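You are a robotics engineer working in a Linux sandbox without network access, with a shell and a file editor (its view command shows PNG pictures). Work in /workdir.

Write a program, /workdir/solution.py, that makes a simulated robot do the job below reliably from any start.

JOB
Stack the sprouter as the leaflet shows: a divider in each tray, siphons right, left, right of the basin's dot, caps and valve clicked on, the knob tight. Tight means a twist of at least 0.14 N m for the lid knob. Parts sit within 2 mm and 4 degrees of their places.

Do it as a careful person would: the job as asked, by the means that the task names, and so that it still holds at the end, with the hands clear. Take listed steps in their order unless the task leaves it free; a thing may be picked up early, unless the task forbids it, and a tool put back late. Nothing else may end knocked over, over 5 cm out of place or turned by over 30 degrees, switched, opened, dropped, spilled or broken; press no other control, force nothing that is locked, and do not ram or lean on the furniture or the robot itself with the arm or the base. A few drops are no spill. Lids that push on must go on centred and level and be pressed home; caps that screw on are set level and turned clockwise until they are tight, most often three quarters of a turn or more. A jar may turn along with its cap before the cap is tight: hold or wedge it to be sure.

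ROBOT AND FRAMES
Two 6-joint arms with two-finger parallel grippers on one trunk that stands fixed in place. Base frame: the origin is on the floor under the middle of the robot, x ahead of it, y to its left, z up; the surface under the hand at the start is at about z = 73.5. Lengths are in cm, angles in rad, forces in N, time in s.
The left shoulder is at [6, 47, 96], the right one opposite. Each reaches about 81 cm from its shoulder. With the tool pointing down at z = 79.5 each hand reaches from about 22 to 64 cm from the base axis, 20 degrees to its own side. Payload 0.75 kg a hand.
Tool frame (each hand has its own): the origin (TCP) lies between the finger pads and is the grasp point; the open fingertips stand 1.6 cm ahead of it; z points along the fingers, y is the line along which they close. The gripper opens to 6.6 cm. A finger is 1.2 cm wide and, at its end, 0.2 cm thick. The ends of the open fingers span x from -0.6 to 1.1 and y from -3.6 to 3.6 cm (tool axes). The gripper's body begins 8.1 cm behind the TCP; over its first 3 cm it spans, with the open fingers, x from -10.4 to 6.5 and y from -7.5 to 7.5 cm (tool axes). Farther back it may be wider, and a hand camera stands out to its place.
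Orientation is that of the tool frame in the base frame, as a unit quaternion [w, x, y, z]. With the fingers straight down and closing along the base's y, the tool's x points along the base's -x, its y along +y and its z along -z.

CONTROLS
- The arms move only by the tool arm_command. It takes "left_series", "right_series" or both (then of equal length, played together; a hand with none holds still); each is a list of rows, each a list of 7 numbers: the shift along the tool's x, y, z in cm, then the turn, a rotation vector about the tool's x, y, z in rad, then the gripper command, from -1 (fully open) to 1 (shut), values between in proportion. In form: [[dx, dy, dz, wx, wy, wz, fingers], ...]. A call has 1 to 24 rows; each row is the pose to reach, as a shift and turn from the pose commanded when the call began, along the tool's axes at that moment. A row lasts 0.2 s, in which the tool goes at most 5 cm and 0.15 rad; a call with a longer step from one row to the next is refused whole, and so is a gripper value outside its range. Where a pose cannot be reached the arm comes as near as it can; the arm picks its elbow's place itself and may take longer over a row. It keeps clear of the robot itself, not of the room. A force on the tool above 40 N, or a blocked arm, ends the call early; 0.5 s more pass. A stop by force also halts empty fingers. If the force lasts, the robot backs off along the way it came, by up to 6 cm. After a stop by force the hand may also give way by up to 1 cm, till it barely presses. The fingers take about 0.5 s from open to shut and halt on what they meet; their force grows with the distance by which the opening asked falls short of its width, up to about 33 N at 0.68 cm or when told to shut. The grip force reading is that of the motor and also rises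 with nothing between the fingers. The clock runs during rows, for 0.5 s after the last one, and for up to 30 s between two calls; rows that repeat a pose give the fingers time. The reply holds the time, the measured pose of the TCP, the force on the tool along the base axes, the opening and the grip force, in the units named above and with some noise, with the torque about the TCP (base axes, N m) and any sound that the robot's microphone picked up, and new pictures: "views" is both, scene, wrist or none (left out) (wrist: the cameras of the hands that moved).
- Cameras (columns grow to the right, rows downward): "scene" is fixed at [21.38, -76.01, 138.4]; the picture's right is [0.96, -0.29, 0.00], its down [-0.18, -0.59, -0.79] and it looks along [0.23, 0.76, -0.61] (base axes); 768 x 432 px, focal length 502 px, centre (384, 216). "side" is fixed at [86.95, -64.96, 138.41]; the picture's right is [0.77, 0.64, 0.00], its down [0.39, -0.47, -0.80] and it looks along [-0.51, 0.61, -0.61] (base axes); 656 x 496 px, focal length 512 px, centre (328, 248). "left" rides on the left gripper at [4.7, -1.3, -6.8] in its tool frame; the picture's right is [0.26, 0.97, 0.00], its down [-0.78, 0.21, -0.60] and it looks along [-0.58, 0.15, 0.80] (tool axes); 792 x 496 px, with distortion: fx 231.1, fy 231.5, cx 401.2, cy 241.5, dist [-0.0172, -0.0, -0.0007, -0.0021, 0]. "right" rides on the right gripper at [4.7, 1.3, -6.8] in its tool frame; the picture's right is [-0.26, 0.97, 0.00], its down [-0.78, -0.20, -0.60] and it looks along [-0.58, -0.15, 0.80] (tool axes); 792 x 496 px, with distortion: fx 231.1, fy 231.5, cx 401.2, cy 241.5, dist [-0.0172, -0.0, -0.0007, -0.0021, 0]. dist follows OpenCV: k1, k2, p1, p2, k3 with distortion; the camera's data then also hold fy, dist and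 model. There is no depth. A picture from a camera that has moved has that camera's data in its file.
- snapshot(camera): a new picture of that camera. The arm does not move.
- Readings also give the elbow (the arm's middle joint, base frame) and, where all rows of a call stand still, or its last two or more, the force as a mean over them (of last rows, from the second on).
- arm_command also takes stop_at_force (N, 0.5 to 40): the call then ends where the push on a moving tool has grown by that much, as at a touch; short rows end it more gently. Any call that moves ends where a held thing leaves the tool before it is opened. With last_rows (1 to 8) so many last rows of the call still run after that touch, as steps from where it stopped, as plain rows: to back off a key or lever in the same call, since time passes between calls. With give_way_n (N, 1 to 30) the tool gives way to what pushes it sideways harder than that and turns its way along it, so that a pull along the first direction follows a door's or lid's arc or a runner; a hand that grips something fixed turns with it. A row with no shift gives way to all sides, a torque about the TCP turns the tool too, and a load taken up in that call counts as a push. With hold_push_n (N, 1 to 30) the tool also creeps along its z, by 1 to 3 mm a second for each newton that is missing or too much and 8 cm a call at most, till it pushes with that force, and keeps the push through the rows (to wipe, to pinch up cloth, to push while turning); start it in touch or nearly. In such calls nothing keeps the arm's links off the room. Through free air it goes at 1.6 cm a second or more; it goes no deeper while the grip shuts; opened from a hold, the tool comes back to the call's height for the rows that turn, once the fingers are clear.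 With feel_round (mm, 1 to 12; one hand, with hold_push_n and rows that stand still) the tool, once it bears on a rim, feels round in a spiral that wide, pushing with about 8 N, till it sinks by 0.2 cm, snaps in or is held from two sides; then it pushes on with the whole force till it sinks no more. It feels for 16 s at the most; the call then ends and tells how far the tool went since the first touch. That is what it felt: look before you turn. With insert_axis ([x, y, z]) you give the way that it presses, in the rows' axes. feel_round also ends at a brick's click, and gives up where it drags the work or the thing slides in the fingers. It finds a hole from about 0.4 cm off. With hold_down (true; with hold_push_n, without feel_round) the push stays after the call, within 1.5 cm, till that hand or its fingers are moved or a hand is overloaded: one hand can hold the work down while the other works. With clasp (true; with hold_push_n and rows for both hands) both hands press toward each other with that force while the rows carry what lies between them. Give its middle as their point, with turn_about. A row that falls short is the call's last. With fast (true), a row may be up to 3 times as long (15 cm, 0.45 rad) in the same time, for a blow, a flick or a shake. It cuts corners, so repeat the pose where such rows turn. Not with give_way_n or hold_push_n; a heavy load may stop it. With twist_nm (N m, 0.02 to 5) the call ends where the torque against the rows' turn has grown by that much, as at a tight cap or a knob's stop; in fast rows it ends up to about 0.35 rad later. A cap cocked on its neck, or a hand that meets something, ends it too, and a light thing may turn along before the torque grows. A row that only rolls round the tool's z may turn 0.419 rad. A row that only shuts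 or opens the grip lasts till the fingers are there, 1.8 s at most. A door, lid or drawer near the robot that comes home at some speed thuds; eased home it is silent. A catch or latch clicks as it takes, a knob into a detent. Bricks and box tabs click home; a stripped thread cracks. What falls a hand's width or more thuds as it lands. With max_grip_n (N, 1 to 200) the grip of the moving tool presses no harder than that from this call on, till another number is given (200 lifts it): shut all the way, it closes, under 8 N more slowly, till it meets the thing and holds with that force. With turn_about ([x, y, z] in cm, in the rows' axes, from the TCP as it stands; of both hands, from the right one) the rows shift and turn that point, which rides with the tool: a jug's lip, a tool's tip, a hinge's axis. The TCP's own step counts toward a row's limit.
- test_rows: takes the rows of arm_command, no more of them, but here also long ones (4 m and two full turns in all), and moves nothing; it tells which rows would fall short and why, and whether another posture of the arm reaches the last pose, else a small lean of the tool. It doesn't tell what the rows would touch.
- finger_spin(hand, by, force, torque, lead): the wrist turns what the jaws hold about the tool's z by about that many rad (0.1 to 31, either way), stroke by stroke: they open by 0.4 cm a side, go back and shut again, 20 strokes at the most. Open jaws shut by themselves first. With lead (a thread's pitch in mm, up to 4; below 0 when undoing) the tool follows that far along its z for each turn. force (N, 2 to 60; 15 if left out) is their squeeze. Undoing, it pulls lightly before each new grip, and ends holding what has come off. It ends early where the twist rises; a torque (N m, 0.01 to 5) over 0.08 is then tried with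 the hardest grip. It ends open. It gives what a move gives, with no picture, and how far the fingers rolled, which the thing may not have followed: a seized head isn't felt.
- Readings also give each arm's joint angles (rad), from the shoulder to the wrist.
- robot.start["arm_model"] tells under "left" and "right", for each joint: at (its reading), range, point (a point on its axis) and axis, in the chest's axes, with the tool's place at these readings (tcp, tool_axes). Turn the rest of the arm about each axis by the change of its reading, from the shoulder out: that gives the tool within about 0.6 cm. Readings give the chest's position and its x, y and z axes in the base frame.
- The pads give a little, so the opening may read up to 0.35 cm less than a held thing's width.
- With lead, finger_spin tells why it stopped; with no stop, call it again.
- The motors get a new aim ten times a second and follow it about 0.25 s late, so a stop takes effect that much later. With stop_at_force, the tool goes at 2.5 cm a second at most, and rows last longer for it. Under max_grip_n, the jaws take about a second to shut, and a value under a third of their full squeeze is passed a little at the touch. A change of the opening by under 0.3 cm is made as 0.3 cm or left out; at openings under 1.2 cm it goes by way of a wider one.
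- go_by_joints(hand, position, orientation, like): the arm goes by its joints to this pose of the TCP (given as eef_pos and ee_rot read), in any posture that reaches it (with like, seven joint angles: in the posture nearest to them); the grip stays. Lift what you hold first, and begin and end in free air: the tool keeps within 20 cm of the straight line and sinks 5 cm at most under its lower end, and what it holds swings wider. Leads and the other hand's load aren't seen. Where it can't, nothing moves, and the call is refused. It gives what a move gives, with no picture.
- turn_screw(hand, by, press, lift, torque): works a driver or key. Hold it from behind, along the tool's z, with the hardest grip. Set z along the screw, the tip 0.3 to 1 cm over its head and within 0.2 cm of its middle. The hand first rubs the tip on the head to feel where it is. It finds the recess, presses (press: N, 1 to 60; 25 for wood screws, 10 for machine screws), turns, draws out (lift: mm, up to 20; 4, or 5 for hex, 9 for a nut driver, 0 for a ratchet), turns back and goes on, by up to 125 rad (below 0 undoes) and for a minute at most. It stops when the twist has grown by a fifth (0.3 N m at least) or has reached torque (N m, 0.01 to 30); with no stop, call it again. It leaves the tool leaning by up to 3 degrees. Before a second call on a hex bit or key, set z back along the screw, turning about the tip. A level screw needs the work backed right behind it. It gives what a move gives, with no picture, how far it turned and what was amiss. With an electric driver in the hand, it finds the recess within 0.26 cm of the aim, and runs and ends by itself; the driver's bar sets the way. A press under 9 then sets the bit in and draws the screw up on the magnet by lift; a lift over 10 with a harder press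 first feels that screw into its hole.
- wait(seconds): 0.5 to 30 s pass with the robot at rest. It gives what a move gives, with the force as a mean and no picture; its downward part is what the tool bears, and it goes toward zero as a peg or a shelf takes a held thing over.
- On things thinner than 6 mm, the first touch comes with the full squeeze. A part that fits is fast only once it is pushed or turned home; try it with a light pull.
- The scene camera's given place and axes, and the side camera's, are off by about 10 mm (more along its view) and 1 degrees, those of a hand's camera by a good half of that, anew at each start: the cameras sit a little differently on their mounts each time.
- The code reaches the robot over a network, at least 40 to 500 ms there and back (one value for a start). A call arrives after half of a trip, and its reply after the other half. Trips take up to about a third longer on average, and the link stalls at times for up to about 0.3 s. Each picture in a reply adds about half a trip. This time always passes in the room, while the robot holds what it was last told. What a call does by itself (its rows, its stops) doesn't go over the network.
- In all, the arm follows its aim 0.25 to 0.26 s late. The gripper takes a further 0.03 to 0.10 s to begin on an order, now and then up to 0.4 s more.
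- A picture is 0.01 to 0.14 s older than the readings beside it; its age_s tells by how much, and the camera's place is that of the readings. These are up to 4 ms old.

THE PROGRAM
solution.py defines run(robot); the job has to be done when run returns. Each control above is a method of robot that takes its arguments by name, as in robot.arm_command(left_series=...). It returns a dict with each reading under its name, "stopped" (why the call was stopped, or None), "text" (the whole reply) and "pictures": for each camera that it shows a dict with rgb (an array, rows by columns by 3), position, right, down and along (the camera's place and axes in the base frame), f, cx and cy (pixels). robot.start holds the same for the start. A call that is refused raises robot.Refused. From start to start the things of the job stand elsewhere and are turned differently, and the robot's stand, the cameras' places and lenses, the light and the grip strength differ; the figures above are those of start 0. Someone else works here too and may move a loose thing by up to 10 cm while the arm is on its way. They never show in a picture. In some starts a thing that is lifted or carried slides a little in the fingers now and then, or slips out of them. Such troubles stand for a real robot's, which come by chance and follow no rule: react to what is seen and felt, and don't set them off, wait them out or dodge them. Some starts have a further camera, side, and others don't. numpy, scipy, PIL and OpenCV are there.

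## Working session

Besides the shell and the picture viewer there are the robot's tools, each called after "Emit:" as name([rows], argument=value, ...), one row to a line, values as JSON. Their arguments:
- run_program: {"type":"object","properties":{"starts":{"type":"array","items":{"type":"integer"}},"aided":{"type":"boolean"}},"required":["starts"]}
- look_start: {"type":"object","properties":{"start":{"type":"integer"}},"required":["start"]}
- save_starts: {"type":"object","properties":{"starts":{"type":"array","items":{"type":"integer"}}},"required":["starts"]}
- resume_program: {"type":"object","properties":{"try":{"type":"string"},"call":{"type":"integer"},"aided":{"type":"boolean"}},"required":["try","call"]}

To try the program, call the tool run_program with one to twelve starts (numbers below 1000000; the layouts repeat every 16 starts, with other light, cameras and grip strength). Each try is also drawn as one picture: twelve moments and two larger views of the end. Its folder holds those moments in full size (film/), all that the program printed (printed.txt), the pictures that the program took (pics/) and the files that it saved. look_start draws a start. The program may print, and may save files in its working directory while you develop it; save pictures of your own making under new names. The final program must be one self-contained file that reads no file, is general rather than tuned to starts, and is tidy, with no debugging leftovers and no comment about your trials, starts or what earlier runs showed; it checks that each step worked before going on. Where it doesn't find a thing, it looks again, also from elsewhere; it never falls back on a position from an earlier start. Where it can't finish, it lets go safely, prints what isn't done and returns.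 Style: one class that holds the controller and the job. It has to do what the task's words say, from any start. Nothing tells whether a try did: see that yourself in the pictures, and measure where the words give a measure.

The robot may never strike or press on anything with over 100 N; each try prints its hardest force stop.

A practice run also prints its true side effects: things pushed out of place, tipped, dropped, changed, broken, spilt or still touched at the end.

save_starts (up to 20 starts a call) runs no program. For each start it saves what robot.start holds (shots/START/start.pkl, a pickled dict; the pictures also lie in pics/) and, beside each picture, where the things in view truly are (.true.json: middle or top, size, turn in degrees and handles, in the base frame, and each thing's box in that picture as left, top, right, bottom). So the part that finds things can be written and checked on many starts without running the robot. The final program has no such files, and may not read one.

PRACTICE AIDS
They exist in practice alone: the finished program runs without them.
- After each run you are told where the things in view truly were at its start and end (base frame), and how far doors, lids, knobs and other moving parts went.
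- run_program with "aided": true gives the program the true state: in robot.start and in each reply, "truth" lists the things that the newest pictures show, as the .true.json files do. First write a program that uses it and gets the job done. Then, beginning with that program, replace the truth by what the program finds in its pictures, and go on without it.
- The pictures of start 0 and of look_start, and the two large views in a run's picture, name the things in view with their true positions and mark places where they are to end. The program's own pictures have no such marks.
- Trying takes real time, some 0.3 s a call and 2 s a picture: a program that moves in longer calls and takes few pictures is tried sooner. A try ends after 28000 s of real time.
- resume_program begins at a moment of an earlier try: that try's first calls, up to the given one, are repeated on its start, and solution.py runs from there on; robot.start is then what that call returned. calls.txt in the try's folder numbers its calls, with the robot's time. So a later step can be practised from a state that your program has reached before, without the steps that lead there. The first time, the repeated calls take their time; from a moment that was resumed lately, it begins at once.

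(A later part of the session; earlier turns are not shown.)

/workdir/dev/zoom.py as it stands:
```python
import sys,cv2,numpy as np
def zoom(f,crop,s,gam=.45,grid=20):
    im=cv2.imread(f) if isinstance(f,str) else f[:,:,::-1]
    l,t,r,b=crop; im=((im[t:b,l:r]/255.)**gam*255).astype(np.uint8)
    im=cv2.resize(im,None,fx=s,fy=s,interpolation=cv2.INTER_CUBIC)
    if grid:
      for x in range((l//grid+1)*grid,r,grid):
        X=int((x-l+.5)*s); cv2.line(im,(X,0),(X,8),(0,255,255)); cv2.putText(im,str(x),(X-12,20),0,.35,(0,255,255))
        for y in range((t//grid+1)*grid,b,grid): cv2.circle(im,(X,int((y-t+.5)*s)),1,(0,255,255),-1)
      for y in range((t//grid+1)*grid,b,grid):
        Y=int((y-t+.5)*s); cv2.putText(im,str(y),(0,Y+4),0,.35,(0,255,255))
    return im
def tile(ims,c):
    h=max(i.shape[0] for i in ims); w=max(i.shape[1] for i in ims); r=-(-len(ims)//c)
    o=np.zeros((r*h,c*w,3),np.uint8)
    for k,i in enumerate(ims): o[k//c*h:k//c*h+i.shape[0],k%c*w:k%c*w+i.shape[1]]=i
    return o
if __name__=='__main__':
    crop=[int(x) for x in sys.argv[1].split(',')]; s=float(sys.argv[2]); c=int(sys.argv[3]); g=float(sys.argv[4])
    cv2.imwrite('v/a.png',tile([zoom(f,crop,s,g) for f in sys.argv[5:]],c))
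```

```bash
cd /workdir && ls -la . src dev exp
```

```text
.:
total 56
drwxr-xr-x 10 agent agent 4096 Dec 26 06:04 .
drwxr-xr-x 22 root  root  4096 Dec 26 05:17 ..
drwxr-xr-x  2 agent agent 4096 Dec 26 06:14 dev
drwxr-xr-x  2 agent agent 4096 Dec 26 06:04 exp
drwxr-xr-x  2 agent agent 4096 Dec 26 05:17 pics
drwxr-xr-x 17 agent agent 4096 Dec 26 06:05 runs
drwxr-xr-x 18 agent agent 4096 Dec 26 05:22 shots
-rw-r--r--  1 agent agent  601 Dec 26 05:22 show_true.py
-rw-r--r--  1 agent agent 7833 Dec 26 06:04 solution.py
drwxr-xr-x  2 agent agent 4096 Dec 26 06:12 src
drwxr-xr-x  3 agent agent 4096 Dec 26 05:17 start0
drwxr-xr-x  2 agent agent 4096 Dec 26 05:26 v

dev:
total 392
drwxr-xr-x  2 agent agent   4096 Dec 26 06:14 .
drwxr-xr-x 10 agent agent   4096 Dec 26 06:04 ..
-rw-r--r--  1 agent agent   1505 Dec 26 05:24 base0.py
-rw-r--r--  1 agent agent   2602 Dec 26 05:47 base1.py
-rw-r--r--  1 agent agent   1188 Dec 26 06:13 cal0.pkl
-rw-r--r--  1 agent agent   1188 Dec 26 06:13 cal1.pkl
-rw-r--r--  1 agent agent   1188 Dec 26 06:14 cal11.pkl
-rw-r--r--  1 agent agent   1188 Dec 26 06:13 cal2.pkl
-rw-r--r--  1 agent agent   1188 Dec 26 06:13 cal3.pkl
-rw-r--r--  1 agent agent   1188 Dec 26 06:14 cal5.pkl
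-rw-r--r--  1 agent agent   1188 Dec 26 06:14 cal6.pkl
-rw-r--r--  1 agent agent   1188 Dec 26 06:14 cal8.pkl
-rw-r--r--  1 agent agent   3752 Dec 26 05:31 geo.py
-rw-r--r--  1 agent agent   1036 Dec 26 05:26 mont.py
-rw-r--r--  1 agent agent   3528 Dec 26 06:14 off.py
-rw-r--r--  1 agent agent   1904 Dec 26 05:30 t1.py
-rw-r--r--  1 agent agent    556 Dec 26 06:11 t10.py
-rw-r--r--  1 agent agent   1593 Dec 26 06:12 t11.py
-rw-r--r--  1 agent agent   1435 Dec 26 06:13 t12.py
-rw-r--r--  1 agent agent    929 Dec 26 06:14 t13.py
-rw-r--r--  1 agent agent    770 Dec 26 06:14 t14.py
-rw-r--r--  1 agent agent 274142 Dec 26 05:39 t2.pkl
-rw-r--r--  1 agent agent   3165 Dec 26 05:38 t2.py
-rw-r--r--  1 agent agent   1020 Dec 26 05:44 t3.py
-rw-r--r--  1 agent agent   1744 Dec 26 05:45 t4.py
-rw-r--r--  1 agent agent    330 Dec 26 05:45 t5.py
-rw-r--r--  1 agent agent   3095 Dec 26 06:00 t6.pkl
-rw-r--r--  1 agent agent   3953 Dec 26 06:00 t6.py
-rw-r--r--  1 agent agent    791 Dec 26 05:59 t7.py
-rw-r--r--  1 agent agent   1530 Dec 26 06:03 t8.py
-rw-r--r--  1 agent agent    747 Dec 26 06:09 t9.py
-rw-r--r--  1 agent agent   1123 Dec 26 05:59 zoom.py

exp:
total 12
drwxr-xr-x  2 agent agent 4096 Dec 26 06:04 .
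drwxr-xr-x 10 agent agent 4096 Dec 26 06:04 ..
-rw-r--r--  1 agent agent 3558 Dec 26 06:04 e1.py

src:
total 44
drwxr-xr-x  2 agent agent  4096 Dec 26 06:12 .
drwxr-xr-x 10 agent agent  4096 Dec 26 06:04 ..
-rw-r--r--  1 agent agent  4306 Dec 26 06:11 a_head.py
-rw-r--r--  1 agent agent  5379 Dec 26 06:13 b_shapes.py
-rw-r--r--  1 agent agent 10514 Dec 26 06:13 c_see.py
-rw-r--r--  1 agent agent  4402 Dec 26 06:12 d_find.py
```

```bash
cd /workdir && cat src/a_head.py src/b_shapes.py
```

```text
"""Stacks the tiered sprouter with two arms, guided by the hand cameras."""
from types import SimpleNamespace as Record

import cv2
import numpy as np
from scipy.optimize import least_squares
from scipy.spatial.transform import Rotation

DEG = np.pi / 180
HANDS = ('left', 'right')
SIDE = {'left': 1, 'right': -1}
UP = np.array([0., 0., 1.])
inv = np.linalg.inv
norm = np.linalg.norm


def rot(vector):
    return cv2.Rodrigues(np.array(vector, float))[0]


def turn_of(matrix):
    return cv2.Rodrigues(matrix[:3, :3])[0][:, 0]


def frame(place=(0, 0, 0), axes=None):
    pose = np.eye(4)
    pose[:3, 3] = place
    if axes is not None:
        pose[:3, :3] = axes
    return pose


def spun(angle, axis=2):
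    """The pose that is turned about one of the axes."""
    c, s = np.cos(angle), np.sin(angle)
    a, b = (axis + 1) % 3, (axis + 2) % 3
    pose = np.eye(4)
    pose[a, a], pose[a, b], pose[b, a], pose[b, b] = c, -s, s, c
    return pose


def pose_of(step):
    return frame(step[:3], rot(step[3:]))


def step_of(pose):
    return np.r_[pose[:3, 3], turn_of(pose)]


def carried(pose, points):
    return np.asarray(points) @ pose[:3, :3].T + pose[:3, 3]


def raised(pose, height):
    return frame((0, 0, height)) @ pose


def unit(vectors):
    return vectors / np.maximum(norm(vectors, axis=-1, keepdims=True), 1e-9)


def heading(vector):
    return np.arctan2(vector[1], vector[0])


def tilt_of(pose):
    return np.arccos(np.clip(pose[2, 2], -1, 1))


# The arm: joint axes, link offsets (cm), joint ranges and what weighs on the links (link, cm, kg).
SHOULDER = {hand: np.array([6., 47. * SIDE[hand], 96.]) for hand in HANDS}
AXES = (2, 1, 1, 2, 1, 2)
LINKS = ((0, 0, 0), (0, 0, 0), (5.955, 0, 30), (0, 0, 20), (0, 0, 10), (0, 0, 19.98))
RANGES = np.array([[-3.05, 3.05], [-1.81, 1.22], [.03, 3.1], [-3.05, 3.05], [-1.83, 2.19], [-3.05, 3.05]])
MASSES = ((1, (2, 0, 20), .8), (2, (0, 0, 10), .32), (3, (0, 0, 5), .41), (4, (0, 0, 4), .11),
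          (5, (-1.5, 0, -11.5), .6))
DOWN = np.diag([-1., 1., -1., 1.])


def link_poses(hand, joints):
    """The poses of the six links; the last one is the tool's."""
    pose, poses = frame(SHOULDER[hand]), []
    for angle, axis, offset in zip(joints, AXES, LINKS):
        link = spun(angle, axis)
        link[:3, 3] = offset
        pose = pose @ link
        poses.append(pose)
    return poses


def tool_pose(hand, joints):
    return link_poses(hand, joints)[-1]


def joints_for(hand, pose):
    """The joint angles with the elbow up, or None where the pose is too far."""
    wrist = pose[:3, 3] - LINKS[5][2] * pose[:3, 2] - SHOULDER[hand]
    upper, offset = np.hypot(LINKS[2][0], LINKS[2][2]), np.arctan2(LINKS[2][0], LINKS[2][2])
    fore = LINKS[3][2] + LINKS[4][2]
    cosine = (wrist @ wrist - upper ** 2 - fore ** 2) / (2 * upper * fore)
    if abs(cosine) > 1:
        return None
    bend = np.arccos(cosine)
    waist, elbow = heading(wrist), bend + offset
    shoulder = (np.arctan2(norm(wrist[:2]), wrist[2]) - offset
                - np.arctan2(fore * np.sin(bend), upper + fore * np.cos(bend)))
    rest = (spun(waist) @ spun(shoulder + elbow, 1))[:3, :3].T @ pose[:3, :3]
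    return np.array([waist, shoulder, elbow, np.arctan2(rest[1, 2], rest[0, 2]),
                     np.arccos(np.clip(rest[2, 2], -1, 1)), np.arctan2(rest[2, 1], -rest[2, 0])])


def jacobian(hand, joints, point):
    """How a point of the tool (base frame) moves with each joint: 3 x 6, cm per rad."""
    return np.array([np.cross(link[:3, axis], point - link[:3, 3])
                     for link, axis in zip(link_poses(hand, joints), AXES)]).T


def weight_torques(hand, joints):
    links, torques = link_poses(hand, joints), np.zeros(6)
    axes = np.array([link[:3, axis] for link, axis in zip(links, AXES)])
    origins = np.array([link[:3, 3] for link in links])
    for index, centre, mass in MASSES:
        arms = carried(links[index], centre) - origins
        torques[:index + 1] += .0981 * mass * (axes[:, 1] * arms[:, 0] - axes[:, 0] * arms[:, 1])[:index + 1]
    return torques


def leaning(place, yaw=0., lean=0., towards=0.):
    """A tool pose that points down, turned by yaw, with the fingers leaning out towards a heading."""
    return frame(place) @ spun(towards) @ spun(-lean, 1) @ spun(yaw - towards) @ DOWN


def square(half, z, corner=.6):
    """The outline of a square with rounded corners."""
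    angles = (np.arange(4)[:, None] + np.linspace(0, 1, 5)).ravel() * np.pi / 2
    middles = np.repeat([[1, 1], [-1, 1], [-1, -1], [1, -1]], 5, axis=0) * (half - corner)
    return np.c_[middles + corner * np.c_[np.cos(angles), np.sin(angles)], np.full(20, z)]


def rings(*profile):
    """Points of a round body, from pairs of radius and height."""
    angles = np.arange(32) * np.pi / 16
    return np.vstack([np.c_[r * np.cos(angles), r * np.sin(angles), np.full(32, z)] for r, z in profile])


def block(xs, ys, zs):
    return np.stack(np.meshgrid(xs, ys, zs, indexing='ij'), -1).reshape(-1, 3).astype(float)


# The parts, each about its middle. An edge is the outline of a convex set of points, with the
# sign of the step in the part's colour from outside to inside.
KINDS = {
    'basin': Record(colour='green', size=(12.6, 12.6, 4.), edges=[(np.vstack([square(6.3, 1.72, .93), square(6.1, 2., .73)]), 1), (square(5.45, 1.9, .2), -1)]),
    'tray': Record(colour='white', size=(11.6, 11.6, 3.6), edges=[(square(5.8, 1.8), 1), (square(5.5, 1.7, .3), -1)]),
    'tank': Record(colour='blue', size=(11.6, 11.6, 4.6), edges=[(square(5.8, 2.3), 1), (square(5.5, 2.2, .3), -1)]),
    'lid': Record(colour='green', size=(11.6, 11.6, 3.3), edges=[(square(5.8, -.85), 1)]),
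    'divider': Record(colour='green', size=(.3, 10.9, 2.2), edges=[(block([-.15, .15], [-5.45, 5.45], [1.1]), 1)]),
    'cap': Record(colour='red', size=(1.6, 1.6, 2.), edges=[(rings((.8, -1.), (.8, .9), (.7, 1.)), 1)]),
    'valve': Record(colour='yellow', size=(2., 2., 2.8), edges=[(rings((1., -1.4), (1., 1.3), (.9, 1.4)), 1)]),
    'knob': Record(colour='white', size=(3.2, 3.2, 2.8), edges=[(rings((1.53, 1.4)), 1)]),
}

# Pictures are balanced so that the table top has this colour.
WOOD = np.array([170., 140., 100.])
# How strongly a pixel shows a colour, and whether it has that colour at all.
STRENGTH = {
    'green': lambda r, g, b: 2 * g - r - b,
    'blue': lambda r, g, b: 2 * b - r - g,
    'red': lambda r, g, b: r - g,
    'yellow': lambda r, g, b: .5 * (r + g) - 1.55 * b,
    'white': lambda r, g, b: np.minimum(np.minimum(r, g), b),
    'light': lambda r, g, b: .3 * r + .6 * g + .1 * b,
    'black': lambda r, g, b: -2.5 * np.minimum((r + g + b) / 3, 130),
}
HAS_COLOUR = {
    'green': lambda r, g, b: g > 1.2 * np.maximum(r, b) + 3,
    'blue': lambda r, g, b: (b > 1.4 * g) & (b > r + 15),
    'red': lambda r, g, b: r > 1.9 * g + 15,
    'yellow': lambda r, g, b: (g > 2.1 * b + 8) & (r > g) & (r < 1.7 * g),
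    'white': lambda r, g, b: (abs(r - 1.03 * g) < .1 * g) & (abs(b - .95 * g) < .11 * g) & (g > 60),
    'wood': lambda r, g, b: (r > 1.1 * g) & (r < 1.7 * g) & (b < .83 * g) & (b > .45 * g) & (g > 35),
    'board': lambda r, g, b: (r < .93 * g) & (r > .6 * g) & (b > .97 * g) & (b < 1.3 * g) & (g > 35),
}

# A finger in the tool frame, y counted from its pad: sections of z, x from, x to, y from, y to.
FINGER = ((1.6, -.05, .95, 0, .2), (-2, -1.3, 1.95, .1, 1.7), (-4, -2, 2.55, .2, 2.8), (-6, -2.4, 3.5, .3, 3),
          (-7, -2.4, 1, .3, 7))
# Its sharp edges, as a start, an end and a direction away from the finger.
FINGER_EDGES = (((.945, .2, 1.58), (1.566, 1.457, -1.42), (0, 1, 0)),
                ((-.035, 0, 1.58), (-1.8, .48, -3.42), (-1, 0, 0)),
                ((.1, 0, 1.58), (.8, 0, 1.58), (0, 0, 1)))
FULL_OPENING = 6.6
# The plan of the table: cell size, and the x and y of each cell.
CELL = .4
PLAN = np.stack(np.meshgrid(np.arange(16, 78, CELL), np.arange(-70, 74, CELL), indexing='ij'), -1)


def usual_mount(hand):
    """Where a hand's camera sits in its tool frame, before the fingers tell better."""
    s = SIDE[hand]
    axes = np.array([[.256 * s, .967, 0], [-.775, .205 * s, -.597], [-.577, .153 * s, .802]]).T
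    return frame((4.76, -1.27 * s, -6.76), Rotation.from_matrix(axes).as_matrix())


def pixels(lens, points):
    """Where points in a camera's frame show in its picture."""
    fx, fy, cx, cy, k1, k2, p1, p2, k3 = lens
    depth = np.maximum(points[..., 2], .2)
    x, y = np.clip(points[..., 0] / depth, -30, 30), np.clip(points[..., 1] / depth, -30, 30)
    r = np.minimum(x * x + y * y, 6)
    gain = 1 + r * (k1 + r * (k2 + r * k3))
    return np.stack([(x * gain + 2 * p1 * x * y + p2 * (r + 2 * x * x)) * fx + cx,
                     (y * gain + 2 * p2 * x * y + p1 * (r + 2 * y * y)) * fy + cy], -1)


def sampled(image, places, border=cv2.BORDER_REPLICATE):
    places = np.asarray(places, np.float32)
    values = cv2.remap(image, places if places.ndim == 3 else places[None], None, cv2.INTER_LINEAR,
                       borderMode=border)
    return values if places.ndim == 3 else values[0]


def outline(points, count):
    """Samples the outline of a convex set (camera frame): places, and directions along it."""
    flat = (points[:, :2] / np.maximum(points[:, 2:], .2) * 1000).astype(np.float32)
    order = cv2.convexHull(flat, returnPoints=False)[:, 0]
    loop = points[np.r_[order, order[0]]]
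    sides = np.diff(loop, axis=0)
    lengths = norm(sides, axis=1)
    ends = np.cumsum(lengths)
    along = (np.arange(count) + .5) / count * ends[-1]
    index = np.searchsorted(ends, along)
    directions = unit(sides)[index]
    return loop[index + 1] - directions * (ends[index] - along)[:, None], directions
```

```bash
cd /workdir && cat src/c_see.py src/d_find.py
```

```text
class Sprouter:
    def __init__(self, robot):
        self.robot = robot
        self.random = np.random.default_rng(0)
        self.mount = {hand: usual_mount(hand) for hand in HANDS}
        self.errors = {hand: np.zeros(24) for hand in HANDS}
        self.gains = {hand: np.ones(3) for hand in HANDS}
        self.table = 73.5

    # ---- Pictures ----

    def true_pose(self, hand, read, errors=None, joints=None, torques=None):
        """Where the tool really is when it is read at a pose: stand, joint offsets, sag and hand."""
        stand, offsets, sag, wrist = (self.errors[hand] if errors is None else errors).reshape(4, 6)
        joints = joints_for(hand, read) if joints is None else joints
        torques = weight_torques(hand, joints) if torques is None else torques
        pose = tool_pose(hand, joints + offsets + sag * torques) @ pose_of(wrist)
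        return frame(SHOULDER[hand]) @ pose_of(stand) @ frame(-SHOULDER[hand]) @ pose

    def make_view(self, hand, picture, read, opening):
        lens = (picture['f'], picture.get('fy', picture['f']), picture['cx'], picture['cy'],
                *picture.get('dist', [0] * 5))
        view = Record(hand=hand, rgb=picture['rgb'], lens=lens, read=read, opening=opening, sighting=None)
        self.place_view(view)
        return view

    def place_view(self, view):
        """Sets a view's camera pose, and the mask of what the fingers leave clear."""
        view.tool = self.true_pose(view.hand, view.read)
        view.camera = view.tool @ self.mount[view.hand]
        view.layers = {}
        view.clear = np.zeros(view.rgb.shape[:2], np.uint8)
        view.clear[2:-2, 2:-2] = 1
        sections = [block(s[1:3], np.add(s[3:], view.opening / 2), s[:1]) for s in FINGER]
        for side in (1, -1):
            for near, far in zip(sections, sections[1:]):
                self.cover(view, carried(view.tool, np.vstack([near, far]) * [1, side, 1]))

    @staticmethod
    def cover(view, points, margin=3):
        """Marks the outline of these points as hiding what lies behind."""
        places = pixels(view.lens, carried(inv(view.camera), points))
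        hull = cv2.convexHull(places.round().astype(np.int32))
        cv2.fillConvexPoly(view.clear, hull, 0)
        cv2.polylines(view.clear, [hull], True, 0, 2 * margin)

    def layer(self, view, colour, mask=False):
        if (colour, mask) not in view.layers:
            image = cv2.GaussianBlur(view.rgb.astype(np.float32), (0, 0), .9 if mask else .6)
            planes = [plane * np.float32(gain) for plane, gain in zip(cv2.split(image), self.gains[view.hand])]
            view.layers[colour, mask] = (HAS_COLOUR if mask else STRENGTH)[colour](*planes).astype(np.float32)
        return view.layers[colour, mask]

    def balance(self, hand, views):
        """Sets a camera's colour gains from the table top."""
        for _ in range(2):
            wood = np.vstack([view.rgb[(self.layer(view, 'wood', True) * view.clear) > 0][::7] for view in views])
            self.gains[hand] = WOOD / np.median(wood[wood[:, 1] > np.median(wood[:, 1]) * .8], axis=0)
            for view in views:
                view.layers = {}

    # ---- Fitting edges ----

    def probes(self, view, colour, points, directions, signs, pivot, span):
        """Looks across edges (camera frame; outside lies to their left) for steps in a colour.

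        Gives the steps' heights at half pixels, and how far each edge shifts with a step of the pivot.
        """
        places = pixels(view.lens, points)
        along = unit(pixels(view.lens, points + .01 * directions) - places)
        outward = np.c_[along[:, 1], -along[:, 0]]
        line = places[:, None] + outward[:, None] * np.arange(-span - 1.5, span + 1.6, .5)[:, None]
        values = sampled(self.layer(view, colour), line) * signs[:, None]
        light = sampled(self.layer(view, 'light'), line)
        clear = sampled(view.clear, line, cv2.BORDER_CONSTANT)
        broad = np.maximum(values[:, :-6] - values[:, 6:], 0)
        sharp = np.maximum(values[:, 2:-4] - values[:, 4:-2], 0) + abs(light[:, 2:-4] - light[:, 4:-2])
        steps = np.sqrt(broad * sharp) * clear[:, :-6] * clear[:, 6:]
        pull = np.c_[outward, -(outward * points[:, :2]).sum(1) / points[:, 2]] * view.lens[0] / points[:, 2:]
        pull = pull @ pivot[:3, :3]
        shifts = np.c_[pull, np.cross(carried(inv(pivot), points), pull)]
        seen = (clear[:, 2 * span + 3] > 0) & (points[:, 2] > 1.5)
        return steps[seen], shifts[seen]

    def best_step(self, steps, shifts, spread):
        """Searches the range of spread for the step that puts the most edges on steps in colour."""
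        middle = steps.shape[1] // 2
        merit = np.pad(steps ** 2 / (steps ** 2 + 150) * (1 + steps / 150), ((0, 0), (1, 1))).astype(np.float32)
        starts = np.arange(len(steps)) * merit.shape[1]
        mean, root = np.zeros(6), np.diag(spread)
        for _ in range(5):
            blur = max(1., .6 * np.median(norm(shifts @ root, axis=1)))
            table = cv2.GaussianBlur(merit, (6 * int(blur) + 1, 1), blur, borderType=cv2.BORDER_CONSTANT) * blur
            tries = mean + self.random.normal(size=(1200, 6)) @ root.T
            index = np.clip((2 * tries @ shifts.T + middle + 1.5).astype(int), 0, merit.shape[1] - 1)
            scores = table.ravel()[index + starts].mean(1) * np.exp(-.01 * ((tries / spread) ** 2).sum(1))
            best = tries[np.argsort(-scores)[:30]]
            mean, root = best.mean(0), np.linalg.cholesky(1.3 * np.cov(best.T) + np.diag((.02 * spread) ** 2))
        return mean

    @staticmethod
    def settle_step(steps, shifts, spread, moved):
        """Least squares on the nearest steps in colour. Gives the step, its covariance and each edge's merit."""
        middle, rows = steps.shape[1] // 2, np.arange(len(steps))
        offsets = (np.arange(steps.shape[1]) - middle) / 2
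        peaks = np.zeros_like(steps)
        peaks[:, 1:-1] = steps[:, 1:-1] * ((steps[:, 1:-1] >= steps[:, :-2]) & (steps[:, 1:-1] > steps[:, 2:]))
        index = np.clip((peaks / (1 + (offsets / 2) ** 2)).argmax(1), 1, steps.shape[1] - 2)
        before, height, after = steps[rows, index - 1], peaks[rows, index], steps[rows, index + 1]
        misses = offsets[index] + np.clip((after - before) / (4 * (2 * height - before - after) + 1e-6), -.3, .3)
        strength = height ** 2 / (height ** 2 + 100)
        step = np.zeros(6)
        for scale in (1.5, 1, .6, .5, .5):
            merit = strength / (1 + ((misses - shifts @ step) / scale) ** 2)
            weights = merit * min(1, 40 / len(steps)) / .3 ** 2
            information = shifts.T @ (shifts * weights[:, None]) + np.diag(spread ** -2.)
            step = np.linalg.solve(information, shifts.T @ (weights * misses) - moved / spread ** 2)
        return step, inv(information), merit

    def align(self, pose, views, colour, edges_in, spread, axes=None, search=True):
        """Moves a pose, within spread along the axes, till its edges lie on those in the pictures."""
        spread, moved = np.array(spread, float), np.zeros(6)
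        axes = np.eye(3) if axes is None else axes
        found = Record(pose=pose, support=0., seen=0., covariance=np.diag(spread ** 2), merit=0.)
        for scope in (1, .3, 0, 0, 0) if search else (0, 0, 0):
            pivot = frame(pose[:3, 3], axes)
            near = min(norm(view.camera[:3, 3] - pose[:3, 3]) for view in views)
            span = int(np.clip(scope * 3 * views[0].lens[0] * (spread[:3].max() + 4 * spread[3:].max()) / near, 4, 60))
            edges = [edges_in(view, inv(view.camera) @ pose) for view in views]
            probes = [self.probes(view, colour, *edge, inv(view.camera) @ pivot, span)
                      for view, edge in zip(views, edges)]
            steps, shifts = (np.vstack(column) for column in zip(*probes))
            if len(steps) < 8:
                return found
            if scope:
                thin = slice(None, None, 1 + len(steps) // 250)
                step = self.best_step(steps[thin], shifts[thin], spread * scope)
            else:
                step, covariance, merit = self.settle_step(steps, shifts, spread, moved)
            pose, moved = pivot @ pose_of(step) @ inv(pivot) @ pose, moved + step
        return Record(pose=pose, support=merit.mean(), merit=merit.sum(), covariance=covariance,
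                      seen=len(steps) / len(edges[0][0]))

    def fit(self, kind, pose, views, spread, **options):
        """Fits a part's edges to the views."""
        shape = KINDS[kind]
        count = 80 if shape.size[1] > 5 else 40

        def edges_in(_, relative):
            loops = [outline(carried(relative, points), count) for points, _ in shape.edges]
            signs = np.repeat([sign for _, sign in shape.edges], count)
            return (*(np.vstack(column) for column in zip(*loops)), signs)

        return self.align(pose, views, shape.colour, edges_in, spread, **options)

    def find_mount(self, hand, views):
        """Finds the camera's place on the hand from the edges of the open fingers."""
        blend = np.percentile([view.rgb for view in views], 75, axis=0, method='nearest')
        view = Record(hand=hand, rgb=blend, lens=views[0].lens, camera=np.eye(4), layers={},
                      clear=np.ones(blend.shape[:2], np.uint8))
        points, directions, outward = [], [], []
        for side in (1, -1):
            for start, end, away in np.array(FINGER_EDGES) * [1, side, 1]:
                along = np.linspace(.05, .95, 8 + int(6 * norm(end - start)))[:, None]
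                points.append(start + along * (end - start) + [0, side * views[0].opening / 2, 0])
                directions.append(unit(end - start) + 0 * along)
                outward.append(away + 0 * along)
        points, directions, outward = np.vstack(points), np.vstack(directions), np.vstack(outward)

        def edges_in(_, relative):
            places, along, away = carried(relative, points), directions @ relative[:3, :3].T, outward @ relative[:3, :3].T
            return places, along * np.sign((np.cross(away, along) * places).sum(1))[:, None], np.ones(len(places))

        spread = [.35, .35, .8, .007, .007, .007]
        fits = [self.align(frame((0, 0, depth)) @ inv(usual_mount(hand)), [view], 'black', edges_in, spread)
                for depth in (-1, 0, 1)]
        best = max(fits, key=lambda found: found.merit)
        self.mount[hand] = inv(best.pose)
        return best.support

    # ---- Finding things ----

    def plan_of(self, views, colour, height):
        """For each cell of the table's plan: the share of the views with the colour there, and how well it is seen."""
        votes, total = np.zeros((2, *PLAN.shape[:2]), np.float32)
        cells = np.dstack([PLAN, np.full(PLAN.shape[:2], height)]).astype(np.float32)
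        for view in views:
            points = carried(inv(view.camera).astype(np.float32), cells)
            places = pixels(view.lens, points)
            steepness = np.maximum(view.camera[2, 3] - height, 0) / norm(points, axis=2)
            weight = sampled(view.clear, places, cv2.BORDER_CONSTANT) * (points[..., 2] > 3) * steepness ** 4
            votes += weight * sampled(self.layer(view, colour, True), places)
            total += weight
        return votes / (total + 1e-4), total / (total + .02)

    def hints(self, kind, views, height, count):
        """Level poses at which the plan of the table looks most like a part of this kind."""
        shape = KINDS[kind]
        share, seen = self.plan_of(views, shape.colour, height)
        evidence = (2 * share - 1) * seen
        half, large = np.maximum(np.array(shape.size[:2]) / 2, .45), shape.size[1] > 5
        yaws = np.arange(0, 90 if half[0] == half[1] else 180, 8 if large else 180) * DEG
        offsets = np.arange(-24, 25) * CELL
        grid = block(offsets, offsets, [0]).reshape(49, 49, 3)
        scores = []
        for yaw in yaws:
            beyond = (abs(carried(spun(-yaw), grid)[..., :2]) - half).max(2)
            inner, outer = 1. * (beyond < 0), 1. * ((beyond > .3) & (beyond < 1.5))
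            kernel = (inner / inner.sum() - outer / outer.sum()) / 2
            scores.append(cv2.filter2D(evidence, -1, kernel.astype(np.float32), borderType=cv2.BORDER_CONSTANT))
        best, turn = np.max(scores, axis=0), np.argmax(scores, axis=0)
        poses = []
        while len(poses) < count and best.max() > .15:
            cell = np.unravel_index(best.argmax(), best.shape)
            poses.append(frame((*PLAN[cell], height)) @ spun(yaws[turn[cell]]))
            local = (PLAN - PLAN[cell]) @ poses[-1][:2, :2]
            best[(abs(local) < half + .8).all(2)] = 0
        return poses

    def sight(self, view, pose, spread):
        """Measures the basin in one view alone, for the calibration."""
        found = self.fit('basin', pose, [view], spread)
        view.sighting = None
        if found.support > .55 and found.seen > .55:
            covariance = found.covariance + np.diag([.04] * 3 + [.002] * 3) ** 2
            joints = joints_for(view.hand, view.read)
            view.sighting = Record(relative=inv(view.camera) @ found.pose, support=found.support, joints=joints,
                                   torques=weight_torques(view.hand, joints),
                                   weights=np.linalg.cholesky(inv(covariance)).T)
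        return view.sighting

    def adjust_arms(self, views, basin):
        """Finds the arms' errors with which all sightings show one level basin, and gives its pose."""
        usual = np.tile([.4, .4, .4, .008, .008, .008] + [.035] * 6 + [1e-5, .002, .004, .02, .015, .02]
                        + [.08, .08, .08, .003, .003, .003], 2)
        sighted = [view for view in views if view.sighting]

        def basin_at(x):
            return frame(x[48:51]) @ basin @ spun(x[51])

        def misses(x):
            errors, pose, rows = dict(zip(HANDS, x[:48].reshape(2, 24))), basin_at(x), []
            for view in sighted:
                seen = view.sighting
                tool = self.true_pose(view.hand, view.read, errors[view.hand], seen.joints, seen.torques)
                shown = tool @ self.mount[view.hand] @ seen.relative
                miss = seen.weights @ np.r_[shown[:3, 3] - pose[:3, 3], turn_of(shown[:3, :3] @ pose[:3, :3].T)]
                rows.append(miss / (1 + miss @ miss / 12) ** .35)
            return np.r_[np.ravel(rows), x[:48] / usual]

        start = np.r_[self.errors['left'], self.errors['right'], np.zeros(4)]
        result = least_squares(misses, start, x_scale=np.r_[usual, 1, 1, 1, .05], max_nfev=15, ftol=1e-4)
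        self.errors = dict(zip(HANDS, result.x[:48].reshape(2, 24)))
        for view in views:
            self.place_view(view)
        self.last_misses = norm(result.fun[:-48].reshape(-1, 6), axis=1)
        return basin_at(result.x)
```

```bash
cd /workdir && cat exp/e1.py dev/off.py dev/t11.py
```

```text
import pickle
class X:
    def __init__(s,r):
        s.r=r; s.cmd={}; s.g={h:-1. for h in HANDS}; s.views=[]; s.moves=[]; s.note(r.start)
    def note(s,o):
        s.o=o; s.read={}; s.q={}
        for h in HANDS:
            w,x,y,z=o[h+'_ee_rot']; s.read[h]=frame(o[h+'_eef_pos'],Rotation.from_quat([x,y,z,w]).as_matrix()); s.q[h]=joints_for(h,s.read[h])
    def jump(s,h,M):
        x,y,z,w=Rotation.from_matrix(M[:3,:3]).as_quat()
        s.note(s.r.go_by_joints(hand=h,position=M[:3,3].tolist(),orientation=[w,x,y,z])); s.cmd[h]=M
    def go(s,h,M,pace=4.5,look=False,**k):
        a=joints_for(h,s.cmd[h]); b=joints_for(h,M); q0=s.q[h]
        for n in range(1,200):
            t=np.arange(1,n+1)/n; t=1-(1-t)**1.5
            P=[s.cmd[h]]+[tool_pose(h,a+(b-a)*u) for u in t]
            d=np.array([step_of(inv(p)@q) for p,q in zip(P,P[1:])])
            if norm(d[:,:3],axis=1).max()<pace and norm(d[:,3:],axis=1).max()<.145: break
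        P=P[1:]+[M]
        while P:
            now,P=P[:24],P[24:]
            s.note(s.r.arm_command(**{h+'_series':[[*step_of(inv(s.cmd[h])@p).tolist(),s.g[h]] for p in now]},**({'views':'wrist'} if look and not P else {}),**k)); s.cmd[h]=now[-1]
        s.moves.append((h,q0,b,s.q[h]))
        if s.o['stopped']: print('STOP',s.o['stopped'])
        if look: s.views.append((look,h,s.read[h],s.o[h+'_grip_width']))
def okq(q): return q is not None and q[2]>.45 and q[4]>.3 and np.all(q>RANGES[:,0]+.1) and np.all(q<RANGES[:,1]-.1)
def mnt(h):
    s=-SIDE[h]
    return frame([4.76,1.27*s,-6.76],Rotation.from_matrix(np.array([[-.256*s,.967,0],[-.775,-.205*s,-.597],[-.577,-.153*s,.802]]).T).as_matrix())
HANDPTS=[[0,3.6,1.6],[0,-3.6,1.6],[-10.4,2,-9],[-10.4,-2,-9],[0,7.5,-8],[0,-7.5,-8],[6.5,0,-7],[0,0,-24]]
def run(robot):
    x=X(robot); tr=robot.start['truth']
    basin=[t for t in tr if t['name']=='sprouter basin'][0]; B=np.array(basin['centre'])
    park={h:leaning([28,45*SIDE[h],102]) for h in HANDS}
    for h in HANDS: x.jump(h,park[h])
    for h in HANDS:
        s=SIDE[h]
        for px,py,ln in ((31,42,0),(36,42,15),(43,42,28),(43,16,28),(36,16,15),(31,16,0)):
            x.go(h,leaning([px,py*s,102],-15*s*DEG,ln*DEG),look='survey')
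        for cx,cy,cz,pix,j6 in ((-8,10,22,0,0),(0,14,20,0,1.6),(-14,6,18,0,-1.4),(-16,18,16,.5,-.7),(4,26,24,.6,2.6),(-10,30,30,-.6,-2.4),(-20,10,30,-.5,1.)):
            pos=B+[cx,cy*s,cz]; d=unit(B-pos); best=None
            for px in (pix,-pix,.9,-.9):
              R0=Rotation.align_vectors([d],[unit(np.array([px,-.62,1]))])[0].as_matrix()
              for a in np.arange(0,6.28,.1):
                M=frame(pos,rot(d*a)@R0)@inv(mnt(h)); q=joints_for(h,M)
                if not okq(q) or abs(q[3])>1.3: continue
                p=carried(M,HANDPTS)
                if p[:,2].min()<84 or p[:,0].max()>62: continue
                c=abs(q[5]+s*j6)+.3*(px!=pix)
                if best is None or c<best[0]: best=(c,M)
            if best: x.go(h,best[1],look='cal')
        x.go(h,park[h])
    if abs(B[1]+7.5)<.1:
        h='right'; x.go(h,leaning([B[0],B[1]-5.9,88])); x.go(h,leaning([B[0],B[1]-5.9,78]),pace=2,look='grasp'); x.g[h]=1.
        for i in range(2): x.go(h,x.cmd[h])
        print(x.o['text'])
        x.go(h,leaning([B[0],B[1]-5.9,83]),pace=1.5,look='held'); x.go(h,leaning([36,B[1]-3.9,83],.6),pace=2); x.go(h,leaning([36,B[1]-3.9,77.8],.6),pace=1,look='down'); x.g[h]=-1.
        for i in range(2): x.go(h,x.cmd[h])
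        x.go(h,leaning([36,B[1]-3.9,95],.6),look='after')
    pickle.dump((x.views,x.moves,tr),open('log.pkl','wb'))
import sys,glob,json,pickle,time; sys.path.insert(0,'/workdir/dev')
from zoom import tile,zoom
def src(*names):
    return ''.join(open(f).read() for f in sorted(glob.glob('/workdir/src/*.py')) if not names or f.split('/')[-1][0] in names)
exec(src())
np.set_printoptions(precision=2,suppress=True,linewidth=170)
def pic(f):
    d=json.load(open(f.replace('.png','.json'))); d['rgb']=cv2.imread(f)[:,:,::-1].copy(); return d
def blank():
    class R: start=pickle.load(open('/workdir/shots/0/start.pkl','rb'))
    return Sprouter(R)
def load_run(s,run='007'):
    d=f'/workdir/runs/{run}_start{s}'; V,moves,tr=pickle.load(open(d+'/log.pkl','rb'))
    fs=[f for f in sorted(glob.glob(d+'/pics/*.png')) if '/000_' not in f]
    S=blank(); views=[]
    for (tag,h,read,w),f in zip(V,fs):
        assert h in f; v=S.make_view(h,pic(f),read,w); v.tag=tag; v.file=f; views.append(v)
    return S,views,tr
def overlay(v,items,crop=None,s=2,mask=True,gam=1):
    im=((v.rgb/255.)**gam*255).astype(np.uint8)
    if mask: im[(cv2.morphologyEx(v.clear,cv2.MORPH_GRADIENT,np.ones((2,2)))>0)]=(0,160,255)
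    im=cv2.resize(im,None,fx=s,fy=s,interpolation=cv2.INTER_CUBIC)
    for kind,pose in items:
        for pts,sg in (KINDS[kind].edges if isinstance(kind,str) else [(kind,0)]):
            P=carried(inv(v.camera)@pose,pts)
            for u in pixels(v.lens,outline(P,60)[0] if sg else P):
                cv2.circle(im,(int(((u[0]+.5)*s-.5)*16),int(((u[1]+.5)*s-.5)*16)),14,(255,0,255) if sg>0 else (255,255,0),-1,cv2.LINE_AA,4)
    if crop is not None:
        c=[int(x*s) for x in crop]; im=im[max(0,c[1]):c[3],max(0,c[0]):c[2]]
    return im[:,:,::-1]
NAME={'sprouter basin':'basin','seed tray':'tray','water tank':'tank','sprouter lid':'lid','tray divider':'divider','siphon cap':'cap','drip valve':'valve','lid knob':'knob'}
def shape_fit(S,kind,make,x0,items,spread,names=None,step=.04):
    """items: list of [pose, views]; maximise the summed merit over shape parameters"""
    from scipy.optimize import minimize
    def f(x,keep=False):
        KINDS[kind].edges=make(*x); t=0
        for it in items:
            r=it[2].fit(kind,it[0],it[1],spread,search=False); t+=r.support
            if keep: it[0]=r.pose
        return -t/len(items)
    x=np.array(x0,float); print(x,f(x,True))
    for k in range(2):
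        r=minimize(f,x,method='Nelder-Mead',options=dict(initial_simplex=np.vstack([x,x+step*np.eye(len(x))]),maxfev=25*len(x),xatol=.005,fatol=.001)); x=r.x; print(np.round(x,3).tolist(),f(x,True))
    return x
def load_cal(s):
    S,views,tr=load_run(s); S.mount,S.errors,S.gains,P=pickle.load(open(f'/workdir/dev/cal{s}.pkl','rb'))
    for v in views: S.place_view(v)
    B=[x for x in tr if x['name']=='sprouter basin'][0]; dy=(heading(P[:3,0])-B['yaw']*DEG+np.pi/4)%(np.pi/2)-np.pi/4
    W=frame(P[:3,3])@spun(dy)@frame(-np.array(B['centre'])); S.table=P[2,3]-2; S.W=W; S.B=P
    parts=[(NAME[x['name']],W@frame(x['centre'])@spun(x['yaw']*DEG),x) for x in tr if x['name'] in NAME]
    return S,[v for v in views if v.tag in('survey','cal')],parts
def near_views(views,pose,n=6,S=None):
    c=[]
    for v in views:
        p=carried(inv(v.camera),pose[:3,3]); u=pixels(v.lens,p)
        if p[2]>3 and 5<u[0]<787 and 5<u[1]<490 and v.clear[int(u[1]),int(u[0])]: c.append((norm(p)**2/(v.camera[2,3]-pose[2,3]),v))
    return [v for _,v in sorted(c,key=lambda x:x[0])[:n]]
def around(v,pose,r=60):
    c=np.clip(pixels(v.lens,carried(inv(v.camera),pose[:3,3])),r,[792-r,496-r]).astype(int); return np.r_[c-r,c+r]
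exec(open('/workdir/dev/off.py').read())
for s in map(int,sys.argv[1:]):
    S,views,tr=load_run(s); views=[v for v in views if v.tag in('survey','cal')]; t=time.time()
    for h in HANDS:
        vs=[v for v in views if v.hand==h and v.tag=='survey']; S.balance(h,vs); S.find_mount(h,vs)
    for v in views: S.place_view(v)
    sv=[v for v in views if v.tag=='survey']; B=[x for x in tr if x['name']=='sprouter basin'][0]
    H=S.hints('basin',sv,75.5,3); best=None
    for P in H:
        sg=[S.sight(v,P,[1.5,1.5,1,.04,.04,.08]) for v in sv]; sc=sum(x.support-.5 for x in sg if x)
        print('  hint',P[:3,3],round(sc,2),[round(float(x.support),2) if x else 0 for x in sg])
        if best is None or sc>best[0]: best=(sc,P)
    P=best[1]
    for sp in ([1.5,1.5,1,.04,.04,.08],[.5,.5,.5,.02,.02,.02],[.3,.3,.3,.02,.02,.02]):
        sg=[S.sight(v,P,sp) for v in views]; P=S.adjust_arms(views,P)
        print(s,P[:3,3]-B['centre'],round((heading(P[:3,0])/DEG-B['yaw']+45)%90-45,1),len(S.last_misses),np.round(S.last_misses,1),round(time.time()-t,1))
    print([round(float(x.support),2) if x else 0 for x in sg])
    for h in HANDS: e=S.errors[h].reshape(4,6); print('  ',e[0,:3],e[0,3:]/DEG,e[1]/DEG,e[2]/DEG,e[3,:3],e[3,3:]/DEG)
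    pickle.dump((S.mount,S.errors,S.gains,P),open(f'dev/cal{s}.pkl','wb'))
cv2.imwrite('v/a.png',tile([overlay(v,[('basin',v.camera@v.sighting.relative if v.sighting else P)],np.r_[np.clip(pixels(v.lens,carried(inv(v.camera),P[:3,3])),100,692)-100,np.clip(pixels(v.lens,carried(inv(v.camera),P[:3,3])),100,692)+100],1.6) for v in views if v.sighting],5))
```

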